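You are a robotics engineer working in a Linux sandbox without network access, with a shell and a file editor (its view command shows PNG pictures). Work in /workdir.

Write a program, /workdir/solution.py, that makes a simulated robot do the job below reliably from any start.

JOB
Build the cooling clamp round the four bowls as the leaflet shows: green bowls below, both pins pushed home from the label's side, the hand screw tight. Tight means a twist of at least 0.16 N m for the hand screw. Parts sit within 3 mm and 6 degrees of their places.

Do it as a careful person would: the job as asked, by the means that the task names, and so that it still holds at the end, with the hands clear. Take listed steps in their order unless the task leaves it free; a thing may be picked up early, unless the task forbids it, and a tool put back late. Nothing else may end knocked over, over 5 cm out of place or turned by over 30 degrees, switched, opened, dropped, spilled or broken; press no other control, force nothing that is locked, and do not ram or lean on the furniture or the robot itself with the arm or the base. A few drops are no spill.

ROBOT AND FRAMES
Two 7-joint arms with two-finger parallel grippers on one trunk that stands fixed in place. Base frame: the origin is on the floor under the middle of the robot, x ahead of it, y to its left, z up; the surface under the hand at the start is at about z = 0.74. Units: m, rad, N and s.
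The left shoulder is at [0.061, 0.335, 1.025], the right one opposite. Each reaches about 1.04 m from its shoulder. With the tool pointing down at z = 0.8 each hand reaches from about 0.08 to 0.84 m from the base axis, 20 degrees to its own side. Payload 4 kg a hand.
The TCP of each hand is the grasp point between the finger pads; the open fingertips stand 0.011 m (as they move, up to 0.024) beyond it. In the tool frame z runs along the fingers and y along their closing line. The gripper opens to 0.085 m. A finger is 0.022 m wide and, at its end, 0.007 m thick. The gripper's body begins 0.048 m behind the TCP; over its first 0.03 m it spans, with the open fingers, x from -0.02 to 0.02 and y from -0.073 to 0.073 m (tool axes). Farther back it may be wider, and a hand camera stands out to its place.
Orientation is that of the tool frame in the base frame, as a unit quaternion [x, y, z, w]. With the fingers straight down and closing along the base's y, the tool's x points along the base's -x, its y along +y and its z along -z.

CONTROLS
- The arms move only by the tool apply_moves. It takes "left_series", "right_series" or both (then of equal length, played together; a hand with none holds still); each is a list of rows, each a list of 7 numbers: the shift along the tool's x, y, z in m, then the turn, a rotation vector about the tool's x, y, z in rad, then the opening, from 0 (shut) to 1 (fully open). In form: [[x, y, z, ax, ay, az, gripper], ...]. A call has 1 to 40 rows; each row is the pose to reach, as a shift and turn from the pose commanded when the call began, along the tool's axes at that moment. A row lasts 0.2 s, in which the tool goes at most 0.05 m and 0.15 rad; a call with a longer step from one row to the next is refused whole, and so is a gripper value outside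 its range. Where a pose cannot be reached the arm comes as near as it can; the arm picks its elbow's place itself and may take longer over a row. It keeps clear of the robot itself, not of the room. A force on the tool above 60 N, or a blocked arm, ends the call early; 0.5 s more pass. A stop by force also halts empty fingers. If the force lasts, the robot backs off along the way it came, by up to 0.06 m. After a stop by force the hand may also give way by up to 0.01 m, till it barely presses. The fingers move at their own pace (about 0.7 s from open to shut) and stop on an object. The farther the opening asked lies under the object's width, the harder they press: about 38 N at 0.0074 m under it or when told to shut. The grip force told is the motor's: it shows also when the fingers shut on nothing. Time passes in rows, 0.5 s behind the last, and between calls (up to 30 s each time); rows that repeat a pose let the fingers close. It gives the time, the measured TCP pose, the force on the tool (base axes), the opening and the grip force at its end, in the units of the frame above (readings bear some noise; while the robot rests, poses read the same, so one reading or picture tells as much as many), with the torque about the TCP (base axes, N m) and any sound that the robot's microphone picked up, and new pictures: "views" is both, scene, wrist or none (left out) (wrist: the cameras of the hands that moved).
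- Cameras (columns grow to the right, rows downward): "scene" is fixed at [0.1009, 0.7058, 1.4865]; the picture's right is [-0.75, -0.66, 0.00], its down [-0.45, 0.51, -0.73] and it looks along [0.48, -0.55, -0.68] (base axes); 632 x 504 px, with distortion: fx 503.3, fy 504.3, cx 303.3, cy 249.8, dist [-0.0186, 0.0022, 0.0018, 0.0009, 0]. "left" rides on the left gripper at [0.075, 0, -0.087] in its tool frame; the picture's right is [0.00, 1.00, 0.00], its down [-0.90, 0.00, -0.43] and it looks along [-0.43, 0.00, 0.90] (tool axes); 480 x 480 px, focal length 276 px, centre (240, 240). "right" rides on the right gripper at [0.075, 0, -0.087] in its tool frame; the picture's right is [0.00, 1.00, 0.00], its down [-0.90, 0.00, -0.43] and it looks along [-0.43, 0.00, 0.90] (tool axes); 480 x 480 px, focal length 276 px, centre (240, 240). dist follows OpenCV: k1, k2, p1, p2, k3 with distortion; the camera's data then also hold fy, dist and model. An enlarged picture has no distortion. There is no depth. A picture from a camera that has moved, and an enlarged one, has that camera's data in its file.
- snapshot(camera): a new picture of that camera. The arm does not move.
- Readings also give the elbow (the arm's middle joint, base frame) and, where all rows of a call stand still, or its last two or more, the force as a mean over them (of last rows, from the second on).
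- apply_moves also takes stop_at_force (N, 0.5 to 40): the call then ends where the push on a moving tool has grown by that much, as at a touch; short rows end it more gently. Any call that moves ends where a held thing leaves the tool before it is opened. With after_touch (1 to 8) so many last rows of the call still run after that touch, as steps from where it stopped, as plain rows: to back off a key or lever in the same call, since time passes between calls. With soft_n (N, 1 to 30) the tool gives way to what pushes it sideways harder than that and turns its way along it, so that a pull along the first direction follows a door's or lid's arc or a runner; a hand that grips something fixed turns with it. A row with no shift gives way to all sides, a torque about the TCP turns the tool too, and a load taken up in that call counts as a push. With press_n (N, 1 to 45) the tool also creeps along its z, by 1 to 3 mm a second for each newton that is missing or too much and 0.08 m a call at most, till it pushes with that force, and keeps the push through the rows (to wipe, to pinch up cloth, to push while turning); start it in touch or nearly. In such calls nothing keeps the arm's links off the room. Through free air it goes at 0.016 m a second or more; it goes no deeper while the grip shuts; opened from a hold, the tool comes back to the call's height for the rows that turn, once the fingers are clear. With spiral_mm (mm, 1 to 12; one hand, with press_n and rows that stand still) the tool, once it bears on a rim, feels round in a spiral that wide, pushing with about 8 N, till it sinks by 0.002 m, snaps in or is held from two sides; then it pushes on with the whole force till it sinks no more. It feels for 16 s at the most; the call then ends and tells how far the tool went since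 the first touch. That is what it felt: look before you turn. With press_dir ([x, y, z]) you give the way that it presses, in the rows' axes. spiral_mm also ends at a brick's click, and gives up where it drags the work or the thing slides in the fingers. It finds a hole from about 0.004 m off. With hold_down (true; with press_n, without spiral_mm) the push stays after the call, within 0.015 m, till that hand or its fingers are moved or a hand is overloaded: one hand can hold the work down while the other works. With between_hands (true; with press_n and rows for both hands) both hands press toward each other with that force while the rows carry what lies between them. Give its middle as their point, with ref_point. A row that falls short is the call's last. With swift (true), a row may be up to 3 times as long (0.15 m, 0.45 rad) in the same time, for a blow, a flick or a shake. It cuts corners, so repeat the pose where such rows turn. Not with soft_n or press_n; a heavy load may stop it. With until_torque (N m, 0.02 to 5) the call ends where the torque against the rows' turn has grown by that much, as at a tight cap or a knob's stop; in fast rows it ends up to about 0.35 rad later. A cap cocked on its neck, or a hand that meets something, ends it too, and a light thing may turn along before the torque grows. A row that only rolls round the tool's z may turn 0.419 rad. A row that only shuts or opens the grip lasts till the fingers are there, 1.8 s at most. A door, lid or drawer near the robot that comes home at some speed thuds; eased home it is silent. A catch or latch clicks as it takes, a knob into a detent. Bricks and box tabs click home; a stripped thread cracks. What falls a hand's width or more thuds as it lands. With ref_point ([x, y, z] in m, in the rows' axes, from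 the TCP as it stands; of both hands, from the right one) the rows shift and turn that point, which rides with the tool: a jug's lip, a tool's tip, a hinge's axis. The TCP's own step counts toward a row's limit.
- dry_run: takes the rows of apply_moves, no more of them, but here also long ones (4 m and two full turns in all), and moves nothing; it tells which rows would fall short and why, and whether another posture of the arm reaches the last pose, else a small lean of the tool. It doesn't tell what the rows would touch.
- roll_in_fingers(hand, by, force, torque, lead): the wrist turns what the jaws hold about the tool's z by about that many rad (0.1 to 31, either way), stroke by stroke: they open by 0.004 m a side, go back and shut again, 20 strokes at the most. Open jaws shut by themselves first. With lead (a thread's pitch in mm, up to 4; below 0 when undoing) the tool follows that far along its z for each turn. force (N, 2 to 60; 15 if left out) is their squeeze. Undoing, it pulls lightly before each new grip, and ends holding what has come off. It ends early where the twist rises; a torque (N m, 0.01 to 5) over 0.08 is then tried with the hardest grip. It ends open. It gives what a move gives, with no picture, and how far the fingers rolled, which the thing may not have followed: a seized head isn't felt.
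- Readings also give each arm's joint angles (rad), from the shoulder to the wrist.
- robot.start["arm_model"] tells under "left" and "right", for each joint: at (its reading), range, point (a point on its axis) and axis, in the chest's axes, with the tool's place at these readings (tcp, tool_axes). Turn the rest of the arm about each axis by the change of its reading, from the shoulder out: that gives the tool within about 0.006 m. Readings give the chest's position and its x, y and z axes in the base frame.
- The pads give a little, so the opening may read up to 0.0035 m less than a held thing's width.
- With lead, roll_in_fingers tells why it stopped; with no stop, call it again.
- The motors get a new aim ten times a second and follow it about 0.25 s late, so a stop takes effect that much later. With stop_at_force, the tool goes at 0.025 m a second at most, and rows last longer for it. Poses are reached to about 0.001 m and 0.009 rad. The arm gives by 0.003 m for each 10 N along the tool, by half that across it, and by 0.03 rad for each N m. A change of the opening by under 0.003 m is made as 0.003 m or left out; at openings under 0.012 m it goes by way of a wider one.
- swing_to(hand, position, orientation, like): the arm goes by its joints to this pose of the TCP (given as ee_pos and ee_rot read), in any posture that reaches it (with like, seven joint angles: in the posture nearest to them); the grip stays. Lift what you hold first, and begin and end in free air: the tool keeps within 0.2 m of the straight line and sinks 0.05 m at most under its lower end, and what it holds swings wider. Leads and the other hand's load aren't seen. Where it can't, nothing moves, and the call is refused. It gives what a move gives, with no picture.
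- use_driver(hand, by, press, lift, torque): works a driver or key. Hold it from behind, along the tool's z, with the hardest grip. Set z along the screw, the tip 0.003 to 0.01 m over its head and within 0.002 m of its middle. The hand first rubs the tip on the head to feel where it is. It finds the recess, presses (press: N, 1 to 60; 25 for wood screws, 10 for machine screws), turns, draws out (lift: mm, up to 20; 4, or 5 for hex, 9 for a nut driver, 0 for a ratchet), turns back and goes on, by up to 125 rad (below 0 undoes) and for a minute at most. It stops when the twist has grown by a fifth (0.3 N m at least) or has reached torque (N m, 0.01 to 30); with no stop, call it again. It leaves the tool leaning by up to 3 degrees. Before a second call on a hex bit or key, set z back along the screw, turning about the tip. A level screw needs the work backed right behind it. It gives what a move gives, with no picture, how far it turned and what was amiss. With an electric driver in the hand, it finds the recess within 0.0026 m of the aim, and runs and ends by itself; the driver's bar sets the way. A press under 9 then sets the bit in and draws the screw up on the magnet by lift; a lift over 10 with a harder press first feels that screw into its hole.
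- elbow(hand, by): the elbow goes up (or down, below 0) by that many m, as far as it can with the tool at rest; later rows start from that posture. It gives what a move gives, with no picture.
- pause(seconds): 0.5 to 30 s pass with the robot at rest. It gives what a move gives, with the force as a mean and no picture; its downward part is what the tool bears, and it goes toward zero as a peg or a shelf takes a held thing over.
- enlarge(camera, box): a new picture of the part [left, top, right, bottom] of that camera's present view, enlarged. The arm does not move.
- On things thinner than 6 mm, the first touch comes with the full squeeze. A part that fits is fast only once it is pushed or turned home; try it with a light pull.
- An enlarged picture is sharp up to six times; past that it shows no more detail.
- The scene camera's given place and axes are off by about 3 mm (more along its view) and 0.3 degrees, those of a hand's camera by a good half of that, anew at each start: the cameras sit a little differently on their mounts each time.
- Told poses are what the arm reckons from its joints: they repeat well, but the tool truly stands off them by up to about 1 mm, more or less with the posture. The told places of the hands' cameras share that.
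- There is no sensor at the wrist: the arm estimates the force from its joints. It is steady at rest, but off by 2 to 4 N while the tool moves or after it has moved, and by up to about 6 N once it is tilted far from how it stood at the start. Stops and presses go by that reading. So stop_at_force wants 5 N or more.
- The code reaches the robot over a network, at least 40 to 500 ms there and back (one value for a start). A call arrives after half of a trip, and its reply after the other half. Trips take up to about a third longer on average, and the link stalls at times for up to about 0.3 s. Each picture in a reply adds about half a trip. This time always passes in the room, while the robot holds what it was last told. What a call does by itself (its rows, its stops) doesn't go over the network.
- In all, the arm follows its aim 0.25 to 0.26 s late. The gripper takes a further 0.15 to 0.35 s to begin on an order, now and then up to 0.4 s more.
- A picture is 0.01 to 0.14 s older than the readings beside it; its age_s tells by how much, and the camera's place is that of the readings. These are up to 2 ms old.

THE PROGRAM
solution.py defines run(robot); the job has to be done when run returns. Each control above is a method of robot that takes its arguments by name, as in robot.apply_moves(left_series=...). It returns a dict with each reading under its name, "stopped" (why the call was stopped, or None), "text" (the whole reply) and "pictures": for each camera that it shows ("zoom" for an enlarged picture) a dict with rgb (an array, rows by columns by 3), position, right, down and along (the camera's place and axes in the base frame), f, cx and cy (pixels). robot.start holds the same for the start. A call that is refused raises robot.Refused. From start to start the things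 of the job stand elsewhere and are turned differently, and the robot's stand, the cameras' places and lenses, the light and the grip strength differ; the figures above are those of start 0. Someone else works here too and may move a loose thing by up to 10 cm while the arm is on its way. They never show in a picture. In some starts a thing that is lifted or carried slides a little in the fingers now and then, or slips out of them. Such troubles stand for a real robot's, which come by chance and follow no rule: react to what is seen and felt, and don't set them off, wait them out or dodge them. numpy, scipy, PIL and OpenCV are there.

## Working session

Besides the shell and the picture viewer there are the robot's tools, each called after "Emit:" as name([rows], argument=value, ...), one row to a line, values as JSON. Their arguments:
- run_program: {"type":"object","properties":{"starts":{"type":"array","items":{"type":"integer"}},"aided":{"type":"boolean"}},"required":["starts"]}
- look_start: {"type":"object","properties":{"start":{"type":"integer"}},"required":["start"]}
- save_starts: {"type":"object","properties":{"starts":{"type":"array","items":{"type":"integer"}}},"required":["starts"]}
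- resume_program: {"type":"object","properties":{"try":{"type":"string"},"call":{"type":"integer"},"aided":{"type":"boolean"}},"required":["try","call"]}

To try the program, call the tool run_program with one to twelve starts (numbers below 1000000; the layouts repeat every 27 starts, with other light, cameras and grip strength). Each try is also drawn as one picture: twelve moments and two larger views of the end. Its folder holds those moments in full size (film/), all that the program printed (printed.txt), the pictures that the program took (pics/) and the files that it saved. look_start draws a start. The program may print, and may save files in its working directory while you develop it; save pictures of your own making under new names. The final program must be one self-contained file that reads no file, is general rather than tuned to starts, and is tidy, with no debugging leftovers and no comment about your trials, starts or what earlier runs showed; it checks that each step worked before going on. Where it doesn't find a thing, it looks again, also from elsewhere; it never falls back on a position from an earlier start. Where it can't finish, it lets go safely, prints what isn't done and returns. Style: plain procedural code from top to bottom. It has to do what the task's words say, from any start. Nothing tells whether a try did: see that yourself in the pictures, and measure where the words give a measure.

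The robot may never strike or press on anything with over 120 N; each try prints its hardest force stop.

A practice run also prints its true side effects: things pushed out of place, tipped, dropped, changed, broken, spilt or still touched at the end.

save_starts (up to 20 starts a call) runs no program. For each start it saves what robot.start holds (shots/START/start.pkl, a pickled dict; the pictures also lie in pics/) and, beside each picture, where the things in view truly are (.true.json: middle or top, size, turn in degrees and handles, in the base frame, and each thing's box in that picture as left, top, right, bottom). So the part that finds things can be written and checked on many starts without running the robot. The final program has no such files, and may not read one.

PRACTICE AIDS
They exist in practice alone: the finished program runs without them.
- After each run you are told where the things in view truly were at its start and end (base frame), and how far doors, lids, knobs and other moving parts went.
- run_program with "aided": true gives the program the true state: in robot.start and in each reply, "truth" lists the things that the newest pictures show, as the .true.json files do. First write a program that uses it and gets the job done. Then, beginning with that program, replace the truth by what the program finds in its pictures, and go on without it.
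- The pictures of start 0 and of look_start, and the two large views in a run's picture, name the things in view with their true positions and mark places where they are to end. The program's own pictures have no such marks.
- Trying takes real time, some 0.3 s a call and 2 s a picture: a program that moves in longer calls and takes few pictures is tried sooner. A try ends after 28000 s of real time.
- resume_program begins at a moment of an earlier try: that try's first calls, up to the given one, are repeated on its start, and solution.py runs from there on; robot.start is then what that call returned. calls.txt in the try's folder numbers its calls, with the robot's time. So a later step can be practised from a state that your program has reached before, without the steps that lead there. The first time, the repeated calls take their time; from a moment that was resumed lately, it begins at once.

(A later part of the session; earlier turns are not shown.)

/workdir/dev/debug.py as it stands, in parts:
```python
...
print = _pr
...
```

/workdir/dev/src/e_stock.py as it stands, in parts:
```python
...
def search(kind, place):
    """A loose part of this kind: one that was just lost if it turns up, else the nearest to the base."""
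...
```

```bash
cd /workdir; cat dev/src/f_steps.py
```

```text
# ---------------------------------------------------------------- picking parts up

# For each kind of part: the opening with which to come, and the least and most gap while it is held.
GAPS = {"rod": (0.026, 0.007, 0.013), "green bowl": (0.0255, 0.003, 0.016), "gold bowl": (0.0255, 0.003, 0.016),
        "former": (0.06, 0.031, 0.04), "yoke": (0.054, 0.028, 0.036), "pin": (0.027, 0.0095, 0.016),
        "screw": (0.06, 0.031, 0.043)}


def levelled(pose):
    """The pose without its turn about its own axis."""
    lean = np.cross(Z, pose[:3, 2])
    return frame(pose[:3, 3], turn(lean / (np.linalg.norm(lean) + 1e-9), tilt(pose)))


def lengthwise(pose):
    """A frame on a lying part with x toward its tip and y level."""
    across = unit(np.cross(Z, -pose[:3, 2]))
    return frame(pose[:3, 3], np.array([-pose[:3, 2], across, np.cross(-pose[:3, 2], across)]).T)


def end_for_end(rod):
    return rod @ frame(0.075 * Z, turn(X, 180))


def pinch(tip, yaw, pitch, gap):
    """The tool's pose that has the middle of its fingertips at this point once they have closed to the gap."""
    return frame(tip, tool_axes(yaw, pitch)) @ frame(-fingertip(gap) * Z)


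def holds_of(thing, hand):
    """The ways for a hand to take hold of a thing: (cost, tool pose)."""
    kind, pose, side = thing["kind"], thing["pose"], SIDE[hand]
    if kind == "rod" and abs(pose[2, 2]) > 0.8:
        top = carry(pose if pose[2, 2] > 0 else end_for_end(pose), 0.068 * Z)
        return [(abs(yaw) / 40, frame(top, tool_axes(yaw, 20))) for yaw in range(-90, 91, 15)]
    if kind == "rod":
        return [(cost + 40 * (pose[2, 3] - end[2, 3]).clip(0), lengthwise(end) @ pinch(tip, yaw, pitch, 0.01))
                for end in (pose @ frame(0.075 * Z), end_for_end(pose) @ frame(0.075 * Z))
                for cost, tip, yaw, pitch in ((0, (0.0165, 0, 0.0041), 180, -50), (1, (0.018, 0, 0.0027), 180, -40),
                                              (2, (0.019, 0, 0.001), 0, 30), (2, (0.019, 0, 0.001), 180, -30))]
    if kind == "pin":
        return [(cost, lengthwise(pose) @ pinch((x, 0, z), yaw, pitch, 0.013))
                for cost, x, z, yaw, pitch in ((0, -0.0115, -0.0062, 0, 25), (1, -0.0125, -0.0042, 0, 8),
                                               (3, -0.0135, -0.0056, 180, 0))]
    if kind == "screw" and tilt(pose) > 35:
        return [(0, lengthwise(pose) @ pinch((0.013, 0, -0.005), yaw, pitch, 0.038)) for yaw, pitch in ((0, 58), (180, -58))]
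    if kind == "screw":
        poses = [pose @ frame(0.007 * Z, tool_axes(yaw, 15)) @ frame(-0.002 * X) for yaw in range(0, 360, 60)]
        return [(abs(lean_and_yaw(hand, hold)[1]) / 60, hold) for hold in poses]
    if kind == "yoke":
        return [(abs(pitch + 25) / 10, pose @ pinch(-0.0075 * Z, yaw, pitch, 0.032))
                for yaw in (90, -90) for pitch in (-25, -35)]
    if kind == "former":
        return [(abs(yaw) / 60, levelled(pose) @ frame(-0.002 * Z, tool_axes(yaw, 12))) for yaw in range(-120, 121, 15)]
    return [(abs(wrapped(angle - 180)) / 120, levelled(pose) @ frame(0.062 * heading(angle) + 0.0005 * Z,
                                                                      tool_axes(angle - 90 * side, 0, -48 * side))
             @ frame(-0.0015 * Z)) for angle in range(0, 360, 10)]


def plan_grasp(thing, hands):
    kind, pose = thing["kind"], thing["pose"]
    left_of_base = pose[1, 3] - state["base"][1, 3]
    nearer = "left" if left_of_base > (-0.06 if kind == "yoke" or "bowl" in kind else 0.06) else "right"
    options = [(cost + 3 * (hand != nearer), hand, hold) for hand in hands for cost, hold in holds_of(thing, hand)]
    ground = min(state["board"], np.vstack(solids_of(kind, pose))[:, 2].min())
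    holders = [points for points in state["holders"] if flat(points.mean(0) - middle_of(kind, pose)) > 0.008]
    return best_option(options, GAPS[kind][0], obstacles(thing) + holders, ground, 0.04)


def gripping(hand, kind):
    return GAPS[kind][1] < finger_gap(hand) < GAPS[kind][2]


def check_load(hand):
    load = state["load"][hand]
    if load and not gripping(hand, load["kind"]):
        state["lost"][load["kind"]] = middle_of(load["kind"], held_pose(hand))
        state["load"][hand] = None
        raise RuntimeError(f"the {load['kind']} has slipped out of the fingers")


def held_pose(hand):
    return tool_pose(hand) @ state["load"][hand]["pose"]


def fetch(thing, hands):
    """Looks at a thing from close by and takes hold of it. Gives the hand that holds it."""
    kind, planned_for = thing["kind"], thing["pose"]
    hand, grasp = plan_grasp(thing, hands)
    park(other(hand))
    state["opening"][hand] = GAPS[kind][0] / 0.085
    aside = 0.045 * np.sign(grasp[2, 1] + 0.2 * (grasp[:3, 1] @ (tool_pose(hand) - grasp)[:3, 3]))
    views = []
    for offset in ((-0.03, aside, -0.09), (-0.03, 0, -0.06)):
        travel(hand, with_room(hand, within_reach(hand, raised(grasp @ frame(offset), 0.015))))
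        views.append(look_at(hand, thing, 0.015))
    if not (measure(views[1:], thing, 0.005, GOOD_FIT - 0.2) and measure(views, thing, 0.003, GOOD_FIT - 0.17)):
        raise RuntimeError(f"the {kind} is no longer where it was")
    grasp = thing["pose"] @ np.linalg.inv(planned_for) @ grasp

    glide(hand, grasp @ frame(-0.04 * Z), step=0.02)
    settle(hand, grasp @ frame(-0.032 * Z))
    glide(hand, grasp, step=0.004, stop_at_force=10)
    arrived = is_at(hand, grasp, 0.003, 3)
    if arrived:
        set_gap(hand, 0)
    if not arrived or not gripping(hand, kind):
        set_gap(hand, GAPS[kind][0])
        glide(hand, grasp @ frame(-0.05 * Z), step=0.015)
        raise RuntimeError(f"the fingers did not get hold of the {kind}")

    in_hand = np.linalg.inv(tool_pose(hand)) @ thing["pose"]
    if kind == "rod" and np.linalg.norm(in_hand[:3, 3]) < np.linalg.norm(end_for_end(in_hand)[:3, 3]):
        in_hand = end_for_end(in_hand)
    if "bowl" not in kind:
        in_hand = centred_between_pads(kind, in_hand)
    forget(thing)
    state["load"][hand] = {"kind": kind, "pose": in_hand, "taken at": tool_pose(hand)}
    return hand


def centred_between_pads(kind, in_hand):
    """Closing fingers bring a part's axis into their middle plane."""
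    axis = in_hand[:3, 1 if kind == "yoke" else 2]
    swing = np.cross(axis, unit(axis * [1, 0, 1]))
    return frame(in_hand[:3, 3] * [1, 0, 1], Rotation.from_rotvec(swing).as_matrix() @ in_hand[:3, :3])


def lift(hand):
    glide(hand, raised(tool_pose(hand), 0.04), step=0.008)
    check_load(hand)


def measure_load(hand):
    """Finds from a new view how the part sits in the fingers now."""
    check_load(hand)
    load, tool, supposed = state["load"][hand], tool_pose(hand), held_pose(hand)
    kind = load["kind"]
    view = behind(look(hand, solids_of(kind, supposed), 0.015), solids_of("base", state["base"]))
    check_load(hand)
    x, y, z = tool[:3, :3].T
    lever = load["pose"][:3, 3] - (0, 0, 0.012)
    turns = {"screw": [15 * supposed[:3, 2]], "yoke": [0.5 * Z], "former": [x], "pin": [Z], "rod": [0.5 * x]}
    best = 0.0
    for handicap, shift, swing in ((0, 0.0012, 1), (0.06, 0.004, 4), (0.12, 0.01, 9), (0.2, 0.015, 20)):
        ways = freedoms([shift * x, shift * z, (0.002 if "bowl" in kind else 0.0005) * y], turns.get(kind, [3 * x, 3 * z]))
        ways = np.vstack([ways, np.radians(swing) * np.r_[tool[:3, :3] @ np.cross(Y, lever), y]])
        if best < 1 - handicap:
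            pose, support = fit_part([view], kind, supposed, ways)
            if support - handicap > best:
                best, found = support - handicap, pose
    if best < 0.5:
        raise RuntimeError(f"it does not show how the {kind} sits in the fingers")
    load["pose"] = np.linalg.inv(tool) @ found


def look_past_load(hand):
    return behind(look(hand), solids_of(state["load"][hand]["kind"], held_pose(hand)))


def lower(hand, goal, force=9):
    """Goes down to the goal gently. Gives how far above it the tool stopped."""
    glide(hand, goal, step=0.002, stop_at_force=force)
    check_load(hand)
    return tool_pose(hand)[2, 3] - goal[2, 3]


def let_go(hand, retreat):
    """Opens the fingers a little and draws the hand back."""
    state["load"][hand] = None
    set_gap(hand, finger_gap(hand) + 0.014)
    glide(hand, frame(retreat) @ tool_pose(hand), step=0.01)


def put_back(hand):
    """Sets the held part down where it was taken."""
    load = state["load"][hand]
    if not (load["kind"] == "pin" and in_post(held_pose(hand))):
        travel(hand, raised(load["taken at"], 0.045))
        lower(hand, load["taken at"], 6)
    state["lost"][load["kind"]] = middle_of(load["kind"], held_pose(hand))
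    let_go(hand, -0.045 * tool_pose(hand)[:3, 2])


# ---------------------------------------------------------------- bringing parts to their places
# A place is the pose that a part is to have in the base's frame.

def tool_for(hand, pose):
    """The tool's pose that puts the held part at this pose."""
    return pose @ np.linalg.inv(state["load"][hand]["pose"])


def aim_for(hand, place):
    """The tool's pose that puts a round held part at a place, turned about its axis as it is now."""
    pose = state["base"] @ place
    offset = pose[:3, :3].T @ held_pose(hand)[:3, :3]
    spin = np.degrees(np.arctan2(offset[1, 0] - offset[0, 1], offset[0, 0] + offset[1, 1]))
    return tool_for(hand, pose @ frame(0 * Z, turn(Z, spin)))


def hover(hand, place, height, yaw, spins=range(0, 360, 10), solids=None):
    """Brings the held part above its place, with the hand's yaw near the one asked, and finds the base from there."""
    for _ in range(3):
        poses = [tool_for(hand, state["base"] @ place @ frame(0 * Z, turn(Z, spin))) for spin in spins]
        options = [(min(abs(lean_and_yaw(hand, pose)[1] - yaw) / 25, 5), hand, pose) for pose in poses]
        pose = best_option(options, finger_gap(hand) + 0.014, solids or obstacles(), state["board"])[1]
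        travel(hand, raised(pose, height))
        view = look_past_load(hand)
        if update_base(view):
            return measure_load(hand)
        if not find_base(view):
            search_base()
            park(other(hand))
    raise RuntimeError("the base does not show from above the place")


def feel_for_hole(hand, direction):
    rows = [[0.0] * 6 + [state["opening"][hand]]] * 5
    command("apply_moves", **{hand + "_series": rows}, press_n=14, spiral_mm=5,
            press_dir=list(direction @ tool_pose(hand)[:3, :3]))
    check_load(hand)


def thread_on(hand, place, depth, aim):
    """Lowers the held part into its hole or over its tenons, which it first meets `depth` above its place."""
    for attempt in range(4):
        settle(hand, raised(aim(hand, place), depth + 0.007))
        measure_load(hand)
        goal = aim(hand, place)
        settle(hand, raised(goal, depth + 0.004))
        short = lower(hand, raised(goal, -0.002)) - 0.002
        if short > 0.6 * depth and attempt > 0:
            feel_for_hole(hand, -Z)
            short = tool_pose(hand)[2, 3] - goal[2, 3]
        if short < 0.004:
            return let_go(hand, 0.04 * Z)
        glide(hand, raised(tool_pose(hand), max(depth + 0.008 - short, 0.008)), step=0.005)
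        check_load(hand)
        update_base(look_past_load(hand))
    raise RuntimeError("the part does not go down to its place")


def put_rod(hand, place):
    hover(hand, place, 0.036, 0)
    thread_on(hand, place, 0.024, aim_for)


def put_bowl(hand, place):
    """The finger under the rim cannot follow into a bowl below, so later bowls are let go a little higher."""
    above_rods = 0.112 - place[2, 3]
    hover(hand, place, above_rods + 0.006, 100 * SIDE[hand], solids=solids_of("base", state["base"])[1:5] + built_solids(["rod"]))
    settle(hand, raised(aim_for(hand, place), above_rods - 0.023))
    measure_load(hand)
    goal = aim_for(hand, place)
    settle(hand, raised(goal, above_rods - 0.025))
    if lower(hand, raised(goal, 0.02 if built_solids(["green bowl"]) else 0.003), 7) > 0.012:
        lift(hand)
        raise RuntimeError("something is in the bowl's way")
    let_go(hand, 0.035 * unit((tool_pose(hand) - state["base"])[:3, 3] * [1, 1, 0]) + 0.02 * Z)
    glide(hand, raised(tool_pose(hand), 0.025))


def put_former(hand, place):
    """Sets the former into the bowls, and stirs round its play once, which draws the stack to the middle."""
    hover(hand, place, 0.05, 0)
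    settle(hand, raised(aim_for(hand, place), 0.028))
    measure_load(hand)
    goal = aim_for(hand, place)
    settle(hand, raised(goal, 0.024))
    goal = raised(goal, lower(hand, raised(goal, -0.004)) - 0.004)
    ring = [frame(0.0027 * heading(angle) + 0.0015 * Z) @ goal for angle in range(180, 721, 20)]
    glide(hand, raised(goal, 0.0015), *ring)
    settle(hand, raised(goal, 0.002))
    lower(hand, raised(goal, -0.003), 7)
    let_go(hand, 0.04 * Z)


def put_yoke(hand, place):
    hover(hand, frame(-0.045 * X) @ place, 0.045, 90 * SIDE[hand], spins=(0, 180))
    place = place @ frame(0 * Z, turn(Z, 180 * (held_pose(hand)[:3, 0] @ state["base"][:3, 0] < 0)))
    thread_on(hand, place, 0.034, lambda hand, place: tool_for(hand, state["base"] @ place))


def in_post(pin):
    """Whether a pin at this pose has its tip in one of the tenons."""
    tip = carry(np.linalg.inv(state["base"]) @ pin, -0.05 * Z)
    return tip[0] > -0.006 and np.hypot(abs(tip[1]) - 0.102, tip[2] - 0.1) < 0.006


def relax(hand):
    """Gives way until the hand hardly presses on anything."""
    for _ in range(4):
        if np.linalg.norm(force_on(hand)) > 6:
            glide(hand, frame(0.0004 * force_on(hand)) @ tool_pose(hand), step=0.003)


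def hold_clamp(hand):
    """Takes the yoke by its middle and braces it down and toward the label. Gives the tool's pose before bracing."""
    hold = state["base"] @ pinch(0.0895 * Z, 90 * SIDE[hand], -30, 0.032)
    state["opening"][hand] = 0.052 / 0.085
    travel(hand, raised(hold, 0.03))
    settle(hand, raised(hold, 0.02))
    glide(hand, hold, step=0.004, stop_at_force=10)
    set_gap(hand, 0)
    rest = tool_pose(hand)
    if gripping(hand, "yoke"):
        glide(hand, frame(-0.018 * Z - 0.003 * state["base"][:3, 0]) @ rest, step=0.003)
    return rest


def release_clamp(hand, rest):
    """Stops bracing, draws the clamp back to where it stood if it has crept, and lets go."""
    relax(hand)
    for _ in range(5):
        if not is_at(hand, rest, 0.0015, 0.9):
            glide(hand, rest, step=0.002)
    relax(hand)
    set_gap(hand, 0.052)
    glide(hand, raised(tool_pose(hand), 0.04), step=0.01)


def push_pin(hand, place):
    """Lines the held pin up and pushes it in until the camera shows its head at the yoke."""
    for attempt in range(7):
        if not in_post(held_pose(hand)):
            relax(hand)
            settle(hand, aim_for(hand, frame((-0.052, 0, 0.001)) @ place))
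        measure_load(hand)
        update_base(look_past_load(hand))
        goal, ahead = aim_for(hand, place), state["base"][:3, 0]
        to_go = (goal - tool_pose(hand))[:3, 3] @ ahead
        if to_go < 0.0012 or force_on(hand) @ ahead < -40:
            break
        if in_post(held_pose(hand)):
            glide(hand, frame((to_go + 0.006) * ahead) @ tool_pose(hand), step=0.002, stop_at_force=20)
        else:
            settle(hand, frame(-0.047 * ahead) @ goal)
            glide(hand, frame(0.016 * ahead) @ goal, step=0.003, stop_at_force=28)
            if attempt > 0 and not in_post(held_pose(hand)):
                feel_for_hole(hand, ahead)
        check_load(hand)
    relax(hand)
    if not in_post(held_pose(hand)):
        raise RuntimeError("the pin does not go into the tenon")
    let_go(hand, 0.04 * Z - 0.01 * ahead)


def put_pin(hand, place):
    if not in_post(held_pose(hand)):
        pin = held_pose(hand)
        spin = place[:3, :3].T @ lengthwise(pin)[:3, :3].T @ pin[:3, :3]
        hover(hand, frame(-0.058 * X) @ place @ frame(0 * Z, spin), 0.004, 0, spins=(0,))
    rest = hold_clamp(other(hand))
    try:
        if not gripping(other(hand), "yoke"):
            raise RuntimeError("the other hand did not get hold of the yoke")
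        push_pin(hand, place)
    finally:
        release_clamp(other(hand), rest)
        park(other(hand))


def put_screw(hand, place):
    hover(hand, place, 0.025, 0)
    thread_on(hand, place, 0.013, aim_for)


# ---------------------------------------------------------------- checking the work

# How far a part may be seen off its place: sideways (m), in height (m) and in lean (degrees).
# The former centres and levels the bowls later on.
TOLERANCE = {"rod": (0.0025, 0.004, 5), "green bowl": (0.007, 0.007, 9), "gold bowl": (0.007, 0.007, 9),
             "former": (0.002, 0.004, 4), "yoke": (0.003, 0.006, 3), "pin": (0.0022, 0.004, 5), "screw": (0.003, 0.005, 6)}


def in_place(thing, place):
    kind, pose = thing["kind"], np.linalg.inv(state["base"]) @ thing["pose"]
    miss = middle_of(kind, pose) - middle_of(kind, place)
    sideways, height, lean = TOLERANCE[kind]
    leans = tilt(np.linalg.inv(place) @ pose)
    return flat(miss) < sideways and abs(miss[2]) < height and (min(leans, 180 - leans) if kind == "rod" else leans) < lean


def inspect(hand, kind, place):
    """Looks at a part that has just been put at its place, and gives it as it is found there."""
    thing = {"kind": kind, "outline": LOOKS[kind][0], "pose": state["base"] @ place}
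    state["things"].append(thing)
    try:
        go_to_see(hand, thing, 0.22 if kind == "yoke" else 0.18, (30,) if kind == "rod" else (0,))
        view = behind(look(hand), solids_of(kind, thing["pose"]))
        if not update_base(view) and not find_base(view):
            search_base()
    finally:
        forget(thing)
    thing["pose"] = state["base"] @ place
    view = look_at(hand, thing, 0.025 if kind == "former" else 0.012)
    if not measure([view], thing, 0.004, GOOD_FIT - 0.1):
        state["lost"][kind] = thing["pose"][:3, 3]
        raise RuntimeError(f"the {kind} does not show at its place")
    state["things"].append(thing)
    return thing, view


def stack_centred(view):
    """Whether the view shows the rim of the top bowl round the base's middle."""
    place = [place for kind, place in state["built"] if "bowl" in kind][-1]
    ways = freedoms(0.003 * np.eye(3), [2 * X, 2 * Y])
    rim, support = fit_part([behind(view, built_solids(["rod"]))], "gold bowl", state["base"] @ place, ways)
    return support > GOOD_FIT and flat((rim - state["base"])[:3, 3]) < 0.002


# ---------------------------------------------------------------- the steps of the leaflet

def build_in(kind, place, put):
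    """Fetches a part and puts it in, again and again until a look shows it in its place."""
    hands = HANDS if kind != "pin" else ["left" if place[1, 3] > 0 else "right"]
    hand = thing = None
    for attempt in range(10):
        state["whim"] = 0.4 * attempt
        try:
            if hand and state["load"][hand] and attempt % 2 == 0:
                put_back(hand)
            if not (hand and state["load"][hand]):
                thing = thing or search(kind, place)
                if in_place(thing, place) and kind != "former":
                    break
                hand = fetch(thing, hands)
                if not (kind == "pin" and in_post(held_pose(hand))):
                    lift(hand)
            put(hand, place)
            thing, view = inspect(hand, kind, place)
            if in_place(thing, place) and (kind != "former" or stack_centred(view)):
                break
            print(f"The {kind} is not quite in its place.")
        except RuntimeError as trouble:
            print(f"Trying again: {trouble}.")
            thing = None
    else:
        return False
    forget(thing)
    state["built"].append((kind, place))
    return True


def tighten_screw():
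    """Turns the knob until the twist is well over what counts as tight, and checks that the screw has gone down."""
    knob = state["base"] @ frame(0.132 * Z)
    hand, grasp = best_option([(0, hand, knob @ frame(0 * Z, tool_axes(90 * SIDE[hand]))) for hand in HANDS],
                              0.06, [], state["board"], 0.03)
    park(other(hand))
    state["opening"][hand] = 0.06 / 0.085
    travel(hand, raised(grasp, 0.04))
    update_base(look(hand))
    grasp[:2, 3] = state["base"][:2, 3]
    settle(hand, raised(grasp, 0.02))
    settle(hand, grasp)
    for _ in range(8):
        stopped = command("roll_in_fingers", hand=hand, by=20, force=25, lead=1.5, torque=0.28)["stopped"]
        if stopped:
            break
    set_gap(hand, 0.062)
    glide(hand, raised(tool_pose(hand), 0.05), step=0.01)
    place = frame(0.116 * Z)
    state["built"] = [part for part in state["built"] if part[0] != "screw"]
    return "torque asked for" in (stopped or "") and in_place(inspect(hand, "screw", place)[0], place)


STEPS = ([(f"rod {i + 1}", "rod", frame(SOCKETS[i]), put_rod) for i in range(4)]
         + [(f"bowl {i + 1}", "green bowl" if i < 2 else "gold bowl", frame((0.0328 + 0.0042 * i) * Z), put_bowl)
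            for i in range(4)]
         + [("former", "former", frame(0.074 * Z), put_former), ("yoke", "yoke", frame(0.096 * Z), put_yoke)]
         + [(f"pin {i + 1}", "pin", frame(POSTS[i] + (-0.016, 0, 0.1), turn(Y, -90)), put_pin) for i in range(2)]
         + [("hand screw", "screw", frame(0.125 * Z), put_screw)])


def start_up(robot):
    start = robot.start
    chest = frame(start["chest position"], np.transpose(start["chest axes"]))
    state.update(robot=robot, reading=dict(start), camera={}, base=None, things=[], built=[], holders=[], lost={},
                 load=dict.fromkeys(HANDS), opening=dict.fromkeys(HANDS, 1.0), board=0.752, whim=0.0,
                 area=((0.3, 0.86), (-0.6, 0.75)), dice=np.random.default_rng(0),
                 posture={hand: start[hand + "_joint angles"] for hand in HANDS},
                 shoulder={hand: carry(chest, start["arm_model"][hand]["point"][1]) for hand in HANDS})
    for hand in HANDS:
        calibrate_camera(hand, start["pictures"][hand])
    if not any(find_base(hand_view(hand, start["pictures"][hand])) for hand in HANDS):
        search_base()
    for number, (hand, pose) in enumerate(lookouts()):
        if number < 3 or number < 8 and any(map(missing, COUNT)):
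            go_to_lookout(hand, pose)
            take_stock(hand, COUNT)
    for thing in state["things"]:
        if thing["kind"] in HOLDERS:
            foot = middle_of(thing["kind"], thing["pose"]) * [1, 1, 0] + state["board"] * Z
            state["holders"].append(HOLDERS[thing["kind"]] + foot)


def do_step(name, kind, place, put):
    return build_in(kind, place, put)


def run(robot):
    start_up(robot)
    for name, kind, place, put in STEPS:
        if not do_step(name, kind, place, put):
            print("not done:", name)
            break
    else:
        print("tight:", tighten_screw())
    for hand in HANDS:
        park(hand)
```

```bash
cd /workdir; cat dev/debug.py dev/build.sh dev/lg.sh dev/views.py dev/st.py dev/lib.py dev/mock.py dev/ed.py dev/resume.py; ls; ls tries 2>/dev/null | tail -30; nproc
```

```text
# ===== development wrapper (not part of the final program) =====
import pickle as _pk, time as _tm, traceback as _tb, sys as _sys
_LOG = open('log.txt', 'w'); _V = []; _N = [0]
_NAME = {'base':'clamp base','rod':'guide rod','green bowl':'green foil bowl','gold bowl':'gold foil bowl','former':'wooden former','yoke':'yoke bar','pin':'locking pin','screw':'hand screw'}
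_CEN = {'base':(0,0,.053),'rod':(0,0,.0375),'green bowl':(0,0,-.0155),'gold bowl':(0,0,-.0155),'former':(0,0,-.028),'yoke':(0,0,-.007),'pin':(0,0,-.016),'screw':(0,0,-.021)}
def _f(v, k=1000, d=1): return '[' + ' '.join(f'{x*k:.{d}f}' for x in np.ravel(v)) + ']'
def _log(*a):
    print(f"{_N[0]:3d} {state.get('reading',{}).get('time',0):6.1f}", *a, file=_LOG); _LOG.flush()
def _who(n=2, d=3):
    f = _sys._getframe(n); out = []
    while f and len(out) < d:
        if not f.f_code.co_name.startswith(('_', '<')): out.append(f.f_code.co_name)
        f = f.f_back
    return '<'.join(out)
_truth = [[]]
_command = command
def _cmd(name, **a):
    _N[0] += 1; r = _command(name, **a)
    if r.get('truth'): _truth[0] = r['truth']
    if name in ('snapshot', 'enlarge'): return r
    extra = [l for l in r['text'].split('\n') if l and not l.startswith(('left_','right_','chest','time','truth','every row','left joints','right joints'))]
    if name == 'dry_run':
        if extra: _log('dry', extra)
        return r
    h = a.get('hand') or ('left' if 'left_series' in a else 'right')
    t = tool_pose(h)
    _log(h[0].upper(), _who(), len(a.get(h+'_series', ())), _f(t[:3,3]), 'yaw %.0f' % lean_and_yaw(h, t)[1], 'F', _f(force_on(h),1), 'gap %.1f/%.0f' % (finger_gap(h)*1000, r[h+'_grip_force']), ('J' + _f(r[h+'_joint angles'],1,1)) if 'travel' in _who() or name != 'apply_moves' else '', ('!! %s' % extra) if extra else '')
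    return r
command = _cmd
_hand_view = hand_view
def _hv(hand, picture):
    v = _hand_view(hand, picture); v['id'] = len(_V); v['truth'] = _truth[0]
    _V.append(dict(picture={k: (cv2.imencode('.png', x)[1] if k == 'rgb' else x) for k, x in picture.items()}, hand=hand, tool=tool_pose(hand), gap=finger_gap(hand), truth=_truth[0], who=_who(2, 5), call=_N[0], fits=[],
                   state=_pk.loads(_pk.dumps({k: ([{a: (b.__name__ if callable(b) else b) for a, b in t.items() if a != 'views'} for t in x] if k == 'things' else x) for k, x in state.items() if k not in ('robot', 'reading')}))))
    return v
hand_view = _hv
_fit_part = fit_part
def _fp(views, kind, pose, ways, outline=None):
    p, s = _fit_part(views, kind, pose, ways, outline)
    c = carry(p, _CEN[kind]); T = [t for t in views[-1].get('truth') or [] if t['name'] == _NAME[kind]]
    e = ''
    if T:
        t = min(T, key=lambda t: np.linalg.norm(c - t['centre'])); e = f"err {_f(c - t['centre'])} truth {_f(t['centre'],1000,0)} y{t['yaw']:.0f} t{t['tilt']}"
    who = _who(2, 4)
    if not (who.startswith('measure<take_stock') and views[-1]['f'] < 280 ):
        _log('   fit', kind, who, 'v', [v.get('id') for v in views], 'sup %.2f' % s, 'moved', _f(p[:3,3] - pose[:3,3]), '%.1fdeg' % np.degrees(Rotation.from_matrix(p[:3,:3] @ pose[:3,:3].T).magnitude()), 'tilt %.1f' % tilt(p), e)
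    for v in views:
        if 'id' in v: _V[v['id']]['fits'].append((kind, (outline or LOOKS[kind][0]).__name__, pose, p, s, ways, who))
    return p, s
fit_part = _fp
_CK = {}
def _snap(): return _pk.loads(_pk.dumps({k: ([{a: (b.__name__ if callable(b) else b) for a, b in t.items()} for t in x] if k == 'things' else {a: b for a, b in x.items() if a not in ('pictures', 'truth')} if k == 'reading' else x) for k, x in state.items() if k != 'robot'}))
_do_step = do_step
def _ds(name, *a):
    _CK[_N[0]] = (name, _snap()); _pk.dump(_CK, open('ck.pkl', 'wb'))
    _log('=====', name)
    try: r = _do_step(name, *a)
    except Exception:
        r = False; _log(_tb.format_exc()); _print(_tb.format_exc()[-400:])
    _log('===== result', name, r)
    if not r and not any(state['load'].values()) and name != 'yoke':
        _print('SKIPPED', name); state['built'].append((a[0], a[1])); return True
    return r
do_step = _ds
_print = print
def _pr(*a, **k):
    if 'file' not in k: _log('PRINT', *a)
    _print(*a, **k)
print = _pr
_run = run
def run(robot):
    t0 = _tm.time(); c0 = _tm.process_time()
    try: _run(robot)
    except Exception:
        _log(_tb.format_exc()); _print(_tb.format_exc()[-600:])
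    _log('END real %.0f cpu %.0f views %d' % (_tm.time() - t0, _tm.process_time() - c0, len(_V)))
    _pk.dump(_V, open('views.pkl', 'wb'))
#!/bin/bash
cd /workdir; if [ "$1" = final ]; then cat dev/src/*.py > solution.py; else cat dev/src/*.py dev/debug.py $1 > solution.py; fi; python3 -m py_compile solution.py && echo built $(wc -l < solution.py)
#!/bin/bash
# lg.sh run[.start] from to [width]: compact log between call numbers
r=${1%%.*}; s=${1#*.}; [ "$s" = "$1" ] && s='*'
d=$(ls -d /workdir/runs/$(printf %03d $r)_start$s | head -1); awk -v a=${2:-0} -v b=${3:-9999} '$1+0>=a && $1+0<=b || !/^ *[0-9]+ /' $d/log.txt | sed -E 's/^ *([0-9]+) +[0-9.]+ +/\1 /; s/glide<//; s/<(do_step|run|start_up|put_[a-z]+)//g; s/fit_base<//; s/ tilt 0.0//; s/ 0.0deg//; s/\.0\b//g' | cut -c1-${4:-190}
"""python3 dev/views.py run ids... [k=0.8] [cols=4] : draws saved views with their last fits"""
import sys; sys.path.insert(0,'/workdir/dev')
from lib import *
import cv2
def get(g,run):
    run=str(run); d=glob.glob(f"/workdir/runs/{int(run.split('.')[0]):03d}_start{(run.split('.')+['*'])[1]}")[0]
    return pickle.load(open(d+'/views.pkl','rb'))
def restore(g,r):
    st=g['state']; st.clear(); st.update(pickle.loads(pickle.dumps(r['state'])))
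    for t in st['things']: t['outline']=g[t['outline']]
    h=r['hand']; st['reading']={h+'_ee_pos':r['tool'][:3,3],h+'_ee_rot':g['Rotation'].from_matrix(r['tool'][:3,:3]).as_quat(),h+'_finger_gap':r['gap']}
    p=dict(r['picture']); p['rgb']=cv2.imdecode(p['rgb'],1)
    v=g['hand_view'](h,p); v['truth']=r['truth']; return v
if __name__=='__main__':
    g=load(None); o=dict(a.split('=') for a in sys.argv[1:] if '=' in a); A=[a for a in sys.argv[1:] if '=' not in a]
    ims=[];lab=[];C={}
    for a in A[1:] if ':' not in A[0] else A:
        run,i=(a.split(':') if ':' in a else (A[0],a))
        if run not in C: C[run]=get(g,run)
        r=C[run][int(i)]; v=restore(g,r)
        fits=r['fits'] if o.get('all') else list({(f[0],tuple(np.round(f[3][:3,3]/.03))):f for f in r['fits']}.values())
        if o.get('raw'): fits=[]
        if o.get('cover'): v['colour']=v['colour']+(v['cover']>0)[...,None]*np.float32([.3,0,.5])
        ims.append(draw(g,v,[(g[f[1]],f[3],('cyan' if f[0] in('yoke',) else 'red') if f[4]>.6 else 'magenta') for f in fits if f[1] in g],k=float(o.get('k',.8))));lab.append(f"{run}:{i} {r['who'][:48]}")
    montage(ims,min(len(ims),int(o.get('cols',4))),labels=lab)
import sys; sys.path.insert(0,'/workdir/dev')
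from lib import *
import cv2
def rundir(rs):
    r,s=rs.split('.'); return f'/workdir/runs/{int(r):03d}_start{s}'
def views(rs): return pickle.load(open(rundir(rs)+'/views.pkl','rb'))
def restore(g,V,i):
    """state as it was when view i was taken; gives the view"""
    v=V[i]; st=g['state']; st.clear(); st.update(pickle.loads(pickle.dumps(v['state'])))
    for t in st['things']: t['outline']=g[t['outline']]
    R=g['Rotation']; h=v['hand']; o=g['other'](h)
    st['reading']={h+'_ee_pos':v['tool'][:3,3],h+'_ee_rot':R.from_matrix(v['tool'][:3,:3]).as_quat(),h+'_finger_gap':v['gap'],o+'_ee_pos':[.52,.38*g['SIDE'][o],1.03],o+'_ee_rot':[0,1,0,0],o+'_finger_gap':.085}
    p=dict(v['picture']); p['rgb']=cv2.imdecode(p['rgb'],-1)
    g['command']=lambda *a,**k:{'text':''}
    return g['hand_view'](h,p)
def things(g):
    for t in g['state']['things']: print('  ',t['kind'],t['outline'].__name__,(g['middle_of'](t['kind'],t['pose'])*1000).round(),'tilt %.0f'%g['tilt'](t['pose']))
import glob,json,pickle,sys,os
import numpy as np
from PIL import Image, ImageDraw
def load(parts='abc'):
    g={}
    src=''.join(open(f).read() for f in sorted(glob.glob('/workdir/dev/src/*.py')) if parts is None or os.path.basename(f)[0] in parts)
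    open('/tmp/src_all.py','w').write(src)
    exec(compile(src,'/tmp/src_all.py','exec'),g); return g
def shot(s,h):
    st=pickle.load(open(f'/workdir/shots/{s}/start.pkl','rb'))
    T=json.load(open(f'/workdir/shots/{s}/pics/000_{h}.true.json'))['things']
    return st,st['pictures'][h],T
def draw(g,view,items,k=2,gain=1.0,box=None):
    c=view['colour']; G=c[...,0]-(c[...,1]+c[...,2])/3
    rgb=np.clip((np.exp(np.dstack([G+c[...,1],G,G+c[...,2]])+5.1)-8)*gain,0,255).astype(np.uint8)
    im=Image.fromarray(rgb); o=np.zeros(2)
    if box is not None: im=im.crop(box); o=np.array(box[:2])
    im=im.resize((int(im.size[0]*k),int(im.size[1]*k)),Image.BICUBIC); d=ImageDraw.Draw(im)
    for outline,pose,col in items:
        rows=outline(g['carry'](np.linalg.inv(pose),view['eye'])); P=g['carry'](pose,rows[:,:3])
        P=P[g['visible'](view,P,g['project'](view,P))]
        for u,v in (g['project'](view,P)+0.5-o)*k: d.ellipse([u-1,v-1,u+1,v+1],fill=col)
    return im
def montage(ims,cols,out='/tmp/a.png',labels=None):
    w=max(i.size[0] for i in ims);h=max(i.size[1] for i in ims)
    M=Image.new('RGB',(w*cols,h*((len(ims)+cols-1)//cols)))
    for i,im in enumerate(ims):
        M.paste(im,(w*(i%cols),h*(i//cols)))
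        if labels: ImageDraw.Draw(M).text((w*(i%cols)+3,h*(i//cols)+3),labels[i],fill=(255,255,0))
    M.save(out)
np.set_printoptions(precision=4,suppress=True,linewidth=180)
def residuals(g,view,outline,pose,reach=6,faint=0.05):
    """per point offset (mm, along image normal = outward) ; nan if unseen"""
    rows=outline(g['carry'](np.linalg.inv(pose),view['eye'])); P=g['carry'](pose,rows[:,:3]); px=g['project'](view,P)
    d=g['unit'](g['project'](view,P+1e-4*rows[:,3:6]@pose[:3,:3].T)-px); n=d[:,::-1]*[-1,1]
    c,step=g['edge_profiles'](view,px,n,rows[:,6:],reach); r=np.arange(len(c))
    pk=np.argmax(c*np.exp(-0.5*((np.arange(33)-16)/7.)**2),1).clip(1,31); b,t,a=(c[r,pk+k] for k in(-1,0,1))
    off=(pk-16+(0.5*(a-b)/np.maximum(2*t-a-b,1e-6)).clip(-1,1))*step*np.linalg.norm(P-view['eye'],axis=1)/view['f']*1000
    ok=(t>faint)&g['visible'](view,P,px)
    return np.where(ok,off,np.nan)
def calib(g,s,h):
    st,p,T=shot(s,h)
    tool=g['frame'](st[h+'_ee_pos'],g['Rotation'].from_quat(st[h+'_ee_rot']).as_matrix())
    grey=g['grey_level'](p['rgb']); v=g['make_view'](p,grey,np.zeros(3))
    pose,sup=g['fit']([v],g['pads_outline'],tool,g['freedoms'](0.005*np.eye(3),[0.5*v['axes'][2]]))
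    return grey, v['axes']@(tool[:3,3]-pose[:3,3])
def old(g,f,h,cache={}):
    if h not in cache: cache[h]=calib(g,0,h)
    grey,off=cache[h]; p=pickle.load(open('/workdir/runs/'+f+'.pkl','rb'))
    v=g['make_view'](p,grey,np.array([p['right'],p['down'],p['along']]).T@off); v['raw']=p
    return v
def shape_fit(g,mk,q,data,sig=0.0005,iters=5,reach_mm=2.0,ways=None,prior=2.0):
    """data: list of (view,pose). Fits q (m) and per-view pose shifts."""
    q=np.array(q,float); poses=[p.copy() for v,p in data]; q0=q.copy()
    ways=g['freedoms'](sig*np.eye(3),[0.2*np.array([0,0,1.])]) if ways is None else ways; tot=np.zeros((len(data),len(ways)))
    for it in range(iters):
        A=[];b=[]
        for i,(v,_) in enumerate(data):
            pose=poses[i]; o=mk(q); eye=g['carry'](np.linalg.inv(pose),v['eye']); rows=o(eye); P=g['carry'](pose,rows[:,:3]); px=g['project'](v,P)
            dist=np.linalg.norm(P-v['eye'],axis=1); k=dist/v['f']*1000
            r=residuals(g,v,o,pose,reach=max(4,reach_mm/np.median(k)*(1 if it<3 else .6)))
            d=g['unit'](g['project'](v,P+1e-4*rows[:,3:6]@pose[:3,:3].T)-px); n=d[:,::-1]*[-1,1]
            J=np.zeros((len(r),len(q)+len(data)*len(ways)))
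            for j in range(len(q)):
                dq=np.zeros(len(q));dq[j]=1e-6
                J[:,j]=((g['project'](v,g['carry'](pose,mk(q+dq)(eye)[:,:3]))-px)*n).sum(1)*k*1000
            for j,w in enumerate(ways):
                J[:,len(q)+i*len(ways)+j]=((g['project'](v,g['carry'](g['nudged'](pose,.01*w),rows[:,:3]))-px)*n).sum(1)*k*100
            ok=np.isfinite(r); A.append(J[ok]);b.append(r[ok])
        A=np.vstack(A);b=np.concatenate(b); x=np.zeros(A.shape[1])
        pr=np.r_[np.full(len(q),1/prior**2),np.ones(tot.size)]; x0=np.r_[(q-q0)*1000,tot.ravel()]
        for _ in range(8):
            w=1/(1+((b-A@x)/0.25)**2)/0.3**2
            x=np.linalg.solve(A.T*w@A+np.diag(pr),A.T*w@b-pr*x0)
        q+=x[:len(q)]/1000; m=x[len(q):].reshape(tot.shape); tot+=m
        poses=[g['nudged'](p,mm@ways) for p,mm in zip(poses,m)]
    print('q mm',(q*1000).round(2),'med res',np.median(np.abs(b-A@x)).round(3)); print('  shifts',[((p[:3,3]-d[1][:3,3])*1000).round(1).tolist() for p,d in zip(poses,data)])
    return q,poses
"""kinematic mock: exercises the code paths without the simulator"""
import sys; sys.path.insert(0,'/workdir/dev')
from lib import *
import collections
def go(s,pslip,verbose=False):
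    g=load(None); R=g['Rotation']; frame,turn,X,Y,Z=[g[k] for k in('frame','turn','X','Y','Z')]; st=g['state']; rng=np.random.default_rng(s)
    S=pickle.load(open(f'/workdir/shots/{s}/start.pkl','rb'))
    T={}
    for h in('scene','left','right'):
        for t in json.load(open(f'/workdir/shots/{s}/pics/000_{h}.true.json'))['things']: T[(t['name'],tuple(t['centre']))]=t
    y0=[t['centre'][1] for t in T.values() if t['name']=='clamp base'][0]
    W=[['rod',frame((.735,y0-.175-.055*i,.752))] for i in range(4)]+[['pin',frame((.503,y0-.185-.065*i,.767),turn(Y,-90))] for i in range(2)]
    W+=[['screw',frame((.505,y0-.33,.798))],['former',frame((.625,y0-.25,.808))],['yoke',frame((.71,y0,.766))]]
    W+=[[t['name'].replace('foil ',''),frame(np.add(t['centre'],(0,0,.0155)))] for t in T.values() if 'bowl' in t['name']]
    base=frame((.545,y0,.762)); mid=g['middle_of']
    class Rb:
        class Refused(Exception): pass
        start=S
        def __init__(s): s.P={h:frame(S[h+'_ee_pos'],R.from_quat(S[h+'_ee_rot']).as_matrix()) for h in('left','right')}; s.gap={'left':.085,'right':.085}; s.held={}; s.n=collections.Counter(); s.t=0
        def rep(s,**k):
            r={'stopped':None,'text':'',**k}
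            for h,P in s.P.items(): r.update({h+'_ee_pos':P[:3,3].tolist(),h+'_ee_rot':R.from_matrix(P[:3,:3]).as_quat(),h+'_finger_gap':s.gap[h],h+'_ft_force':[0,0,0],h+'_joint angles':[0,0,0,0,0,1.4+2*(P[2,2]>-.72)*-1,0]})
            return r
        def apply_moves(s,**a):
            s.n['move']+=1
            for h in s.P:
                rows=a.get(h+'_series')
                if not rows: continue
                assert len(rows)<=40; A=np.array(rows); s.t+=.2*len(rows)+.6; d=np.diff(np.vstack([np.zeros(7),A]),axis=0); assert np.linalg.norm(d[:,:3],axis=1).max()<.05
                q=R.from_rotvec(np.vstack([np.zeros(3),A[:,3:6]])); assert (q[:-1].inv()*q[1:]).magnitude().max()<.15
                s.P[h]=s.P[h]@frame(A[-1,:3],R.from_rotvec(A[-1,3:6]).as_matrix()); want=A[-1,6]*.085
                if h in s.held:
                    w,rel=s.held[h]; w[1]=s.P[h]@rel
                    if w[0]=='former' and abs(w[1][0,3]-.545)<.01: w[1][2,3]=max(w[1][2,3],.836)
                    if w[0]=='pin' and g['in_post'](w[1]): w[1][0,3]=min(w[1][0,3],.529)
                    if want>s.gap[h]: del s.held[h]; s.gap[h]=want
                    elif len(rows)>8 and 'stop_at_force' not in a and rng.random()<pslip:
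                        del s.held[h]; s.gap[h]=0; p=w[1][:3,3]*[1,1,0]+[*rng.normal(0,.03,2),0]; f=.752
                        if abs(p[0]-.545)<.12 and abs(p[1]-y0)<.15: p[0]=.545+.15*rng.choice([-1,1])
                        z,ax={'rod':(.005,turn(Y,-90)),'pin':(.0065,turn(Y,-86)),'screw':(.022,turn(Y,-63)),'former':(.056,np.eye(3)),'yoke':(.014,np.eye(3))}.get(w[0],(.0325,np.eye(3)))
                        w[1]=frame(p+(f+z)*Z,turn(Z,rng.uniform(0,360))@ax)
                        if verbose: print('  drop',w[0],w[1][:3,3])
                elif want==0 and s.gap[h]>0.02:
                    tip=g['carry'](s.P[h],.015*Z); w=min(W,key=lambda w:min(np.linalg.norm(np.vstack(g['solids_of'](w[0],w[1]))-tip,axis=1))+.3*np.linalg.norm(mid(*w)-tip))
                    L=st['load'][g['other'](h)]
                    s.gap[h]=.032 if L else np.mean(g['GAPS'][w[0]][1:])
                    if not L: s.held[h]=(w,np.linalg.inv(s.P[h])@w[1])
                elif want>0: s.gap[h]=want
            return s.rep()
        def dry_run(s,**a): s.n['dry']+=1; return s.rep()
        def swing_to(s,hand,position,orientation,like):
            s.P[hand]=frame(position,R.from_quat(orientation).as_matrix()); s.n['swing']+=1; return s.rep()
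        def roll_in_fingers(s,**a):
            [w for w in W if w[0]=='screw'][0][1]=base@frame(.116*Z); return s.rep(stopped='torque asked for')
        def pic(s,h):
            s.n['pic']+=1; c=st['camera'][h]; A=c['axes']@s.P[h][:3,:3].T
            return {**S['pictures'][h],'right':A[0],'down':A[1],'along':A[2]}
        def snapshot(s,camera): return s.rep(pictures={camera:s.pic(camera)})
        def enlarge(s,camera,box): return s.rep(pictures={'zoom':s.pic(camera)})
    def fit_part(views,kind,pose,ways,outline=None):
        if kind=='base': return base,1.
        assert np.isfinite(ways).all()
        c=[w for w in W if w[0]==kind]; w=min(c,key=lambda w:np.linalg.norm(mid(*w)-mid(kind,pose))-(w[1][2,3]*('bowl' in kind)))
        d=mid(*w)-mid(kind,pose); P=w[1].copy()
        if 'bowl' in kind and g['flat'](P[:3,3]-base[:3,3])<.01 and not st['load']['left']: P[2,3]=pose[2,3]
        return P,1.*(g['flat'](d)<.02)
    def scan(view,kind,outline,rests):
        if kind=='base': return [(1,base)]
        g['_scan'](view,kind,outline,rests[:1])
        return [(1,w[1]) for w in W if w[0]==kind and (abs(w[1][2,2]-rests[0][2,2])<.2) and g['in_sight'](view,{'pose':w[1],'outline':outline})>.8]
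    g['_scan']=g['scan']; g['fit_part']=fit_part; g['scan']=scan
    r=Rb(); out=[]; g['print']=lambda *a: (out.append(' '.join(map(str,a))), verbose and print(*a))
    g['run'](r); print(s,dict(r.n),'t%.0f'%r.t,[o[:60] for o in out if 'slipped' not in o][:6],'slips',sum('slipped' in o for o in out))
if __name__=='__main__':
    for s in sys.argv[2:]: go(int(s),float(sys.argv[1]),len(sys.argv)==3)
import glob
def rep(old,new,count=1):
    hits=[f for f in sorted(glob.glob('/workdir/dev/src/*.py')) if old in open(f).read()]
    assert len(hits)==1,(len(hits),old[:80])
    s=open(hits[0]).read(); assert count==0 or s.count(old)==count,(s.count(old),old[:80])
    open(hits[0],'w').write(s.replace(old,new))
def fn(name,new):
    """replace a whole top-level function"""
    import re
    hits=[f for f in sorted(glob.glob('/workdir/dev/src/*.py')) if re.search(r'^def '+name+r'\(',open(f).read(),re.M)]
    assert len(hits)==1,(name,hits)
    s=open(hits[0]).read(); a=re.search(r'^def '+name+r'\(',s,re.M).start()
    m=re.search(r'\n\n\n(?=\S)',s[a:]); b=a+m.start() if m else len(s.rstrip('\n'))
    new=new.strip('\n')
    open(hits[0],'w').write(s[:a]+new+s[b:] if new else (s[:a]+s[b+3:] if m else s[:a].rstrip('\n')+'\n'))
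"""python3 dev/resume.py RUN.START 'step name' [extra.py] : builds a solution that goes on from that step"""
import sys,glob,pickle,base64,subprocess
r,s=sys.argv[1].split('.'); d=glob.glob(f'/workdir/runs/{int(r):03d}_start{s}')[0]
CK=pickle.load(open(d+'/ck.pkl','rb')); call,(name,st)=[(c,x) for c,x in CK.items() if x[0]==sys.argv[2]][0]
open('/tmp/res.py','w').write(f'''
import base64 as _b64
def start_up(robot):
    state.update(_pk.loads(_b64.b64decode({base64.b64encode(pickle.dumps(st))!r}))); state['robot']=robot; state['reading'].update(robot.start); _N[0]={call}
    for t in state['things']: t['outline']=globals()[t['outline']]
    STEPS[:]=STEPS[[s[0] for s in STEPS].index({name!r}):]
'''+(open(sys.argv[3]).read() if len(sys.argv)>3 else ''))
subprocess.run(['/workdir/dev/build.sh','/tmp/res.py']); print('resume',d.split('/')[-1],'call',call)
__pycache__
dev
mont.py
pics
runs
shots
solution.py
start0
summ.py
2
```

View /workdir/start0/pics/000_scene.png

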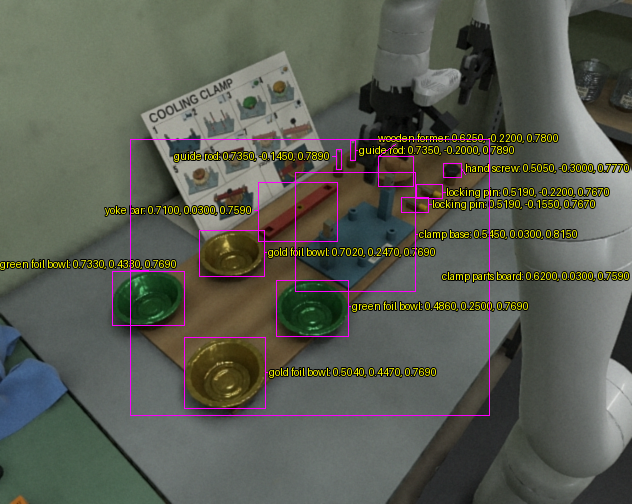

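```bash
cd /workdir; ls runs | tail -14; python3 - <<'E'
import glob,re,collections,numpy as np
S=collections.defaultdict(list)
for d in sorted(glob.glob('runs/020_*')):
    last=None
    for l in open(d+'/log.txt'):
        m=re.search(r'fit (.*?) measure_load\S* v \[(\d+)\] sup (\S+)',l)
        if m and m[2]!=last:
            last=m[2]; S[m[1]].append(float(m[3]))
for k,v in S.items(): print(k,len(v),np.percentile(v,[2,5,10,25,50,75]).round(2))
E
grep -n "=====" runs/020_start3/log.txt | grep -v result | head -20
```

```text
019_start3
019_start4
020_start10
020_start11
020_start12
020_start13
020_start14
020_start17
020_start3
020_start5
020_start6
020_start7
020_start8
020_start9
rod 109 [0.75 0.8  0.88 0.95 0.97 1.  ]
green bowl 44 [0.6  0.8  0.84 0.87 0.92 0.96]
gold bowl 42 [0.61 0.64 0.84 0.88 0.91 0.94]
former 86 [0.8  0.82 0.84 0.85 0.9  0.92]
yoke 24 [0.82 0.84 0.87 0.88 0.9  0.92]
pin 130 [0.   0.   0.   0.   0.79 0.91]
screw 22 [0.92 0.92 0.95 0.97 0.98 0.98]
25: 21   31.7 ===== rod 1
55: 51   76.6 ===== rod 2
81: 79  122.7 ===== rod 3
110:110  175.6 ===== rod 4
137:138  224.0 ===== bowl 1
169:171  289.0 ===== bowl 2
203:205  353.5 ===== bowl 3
234:237  411.2 ===== bowl 4
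269:272  474.2 ===== former
304:306  539.3 ===== yoke
356:357  625.2 ===== pin 1
```

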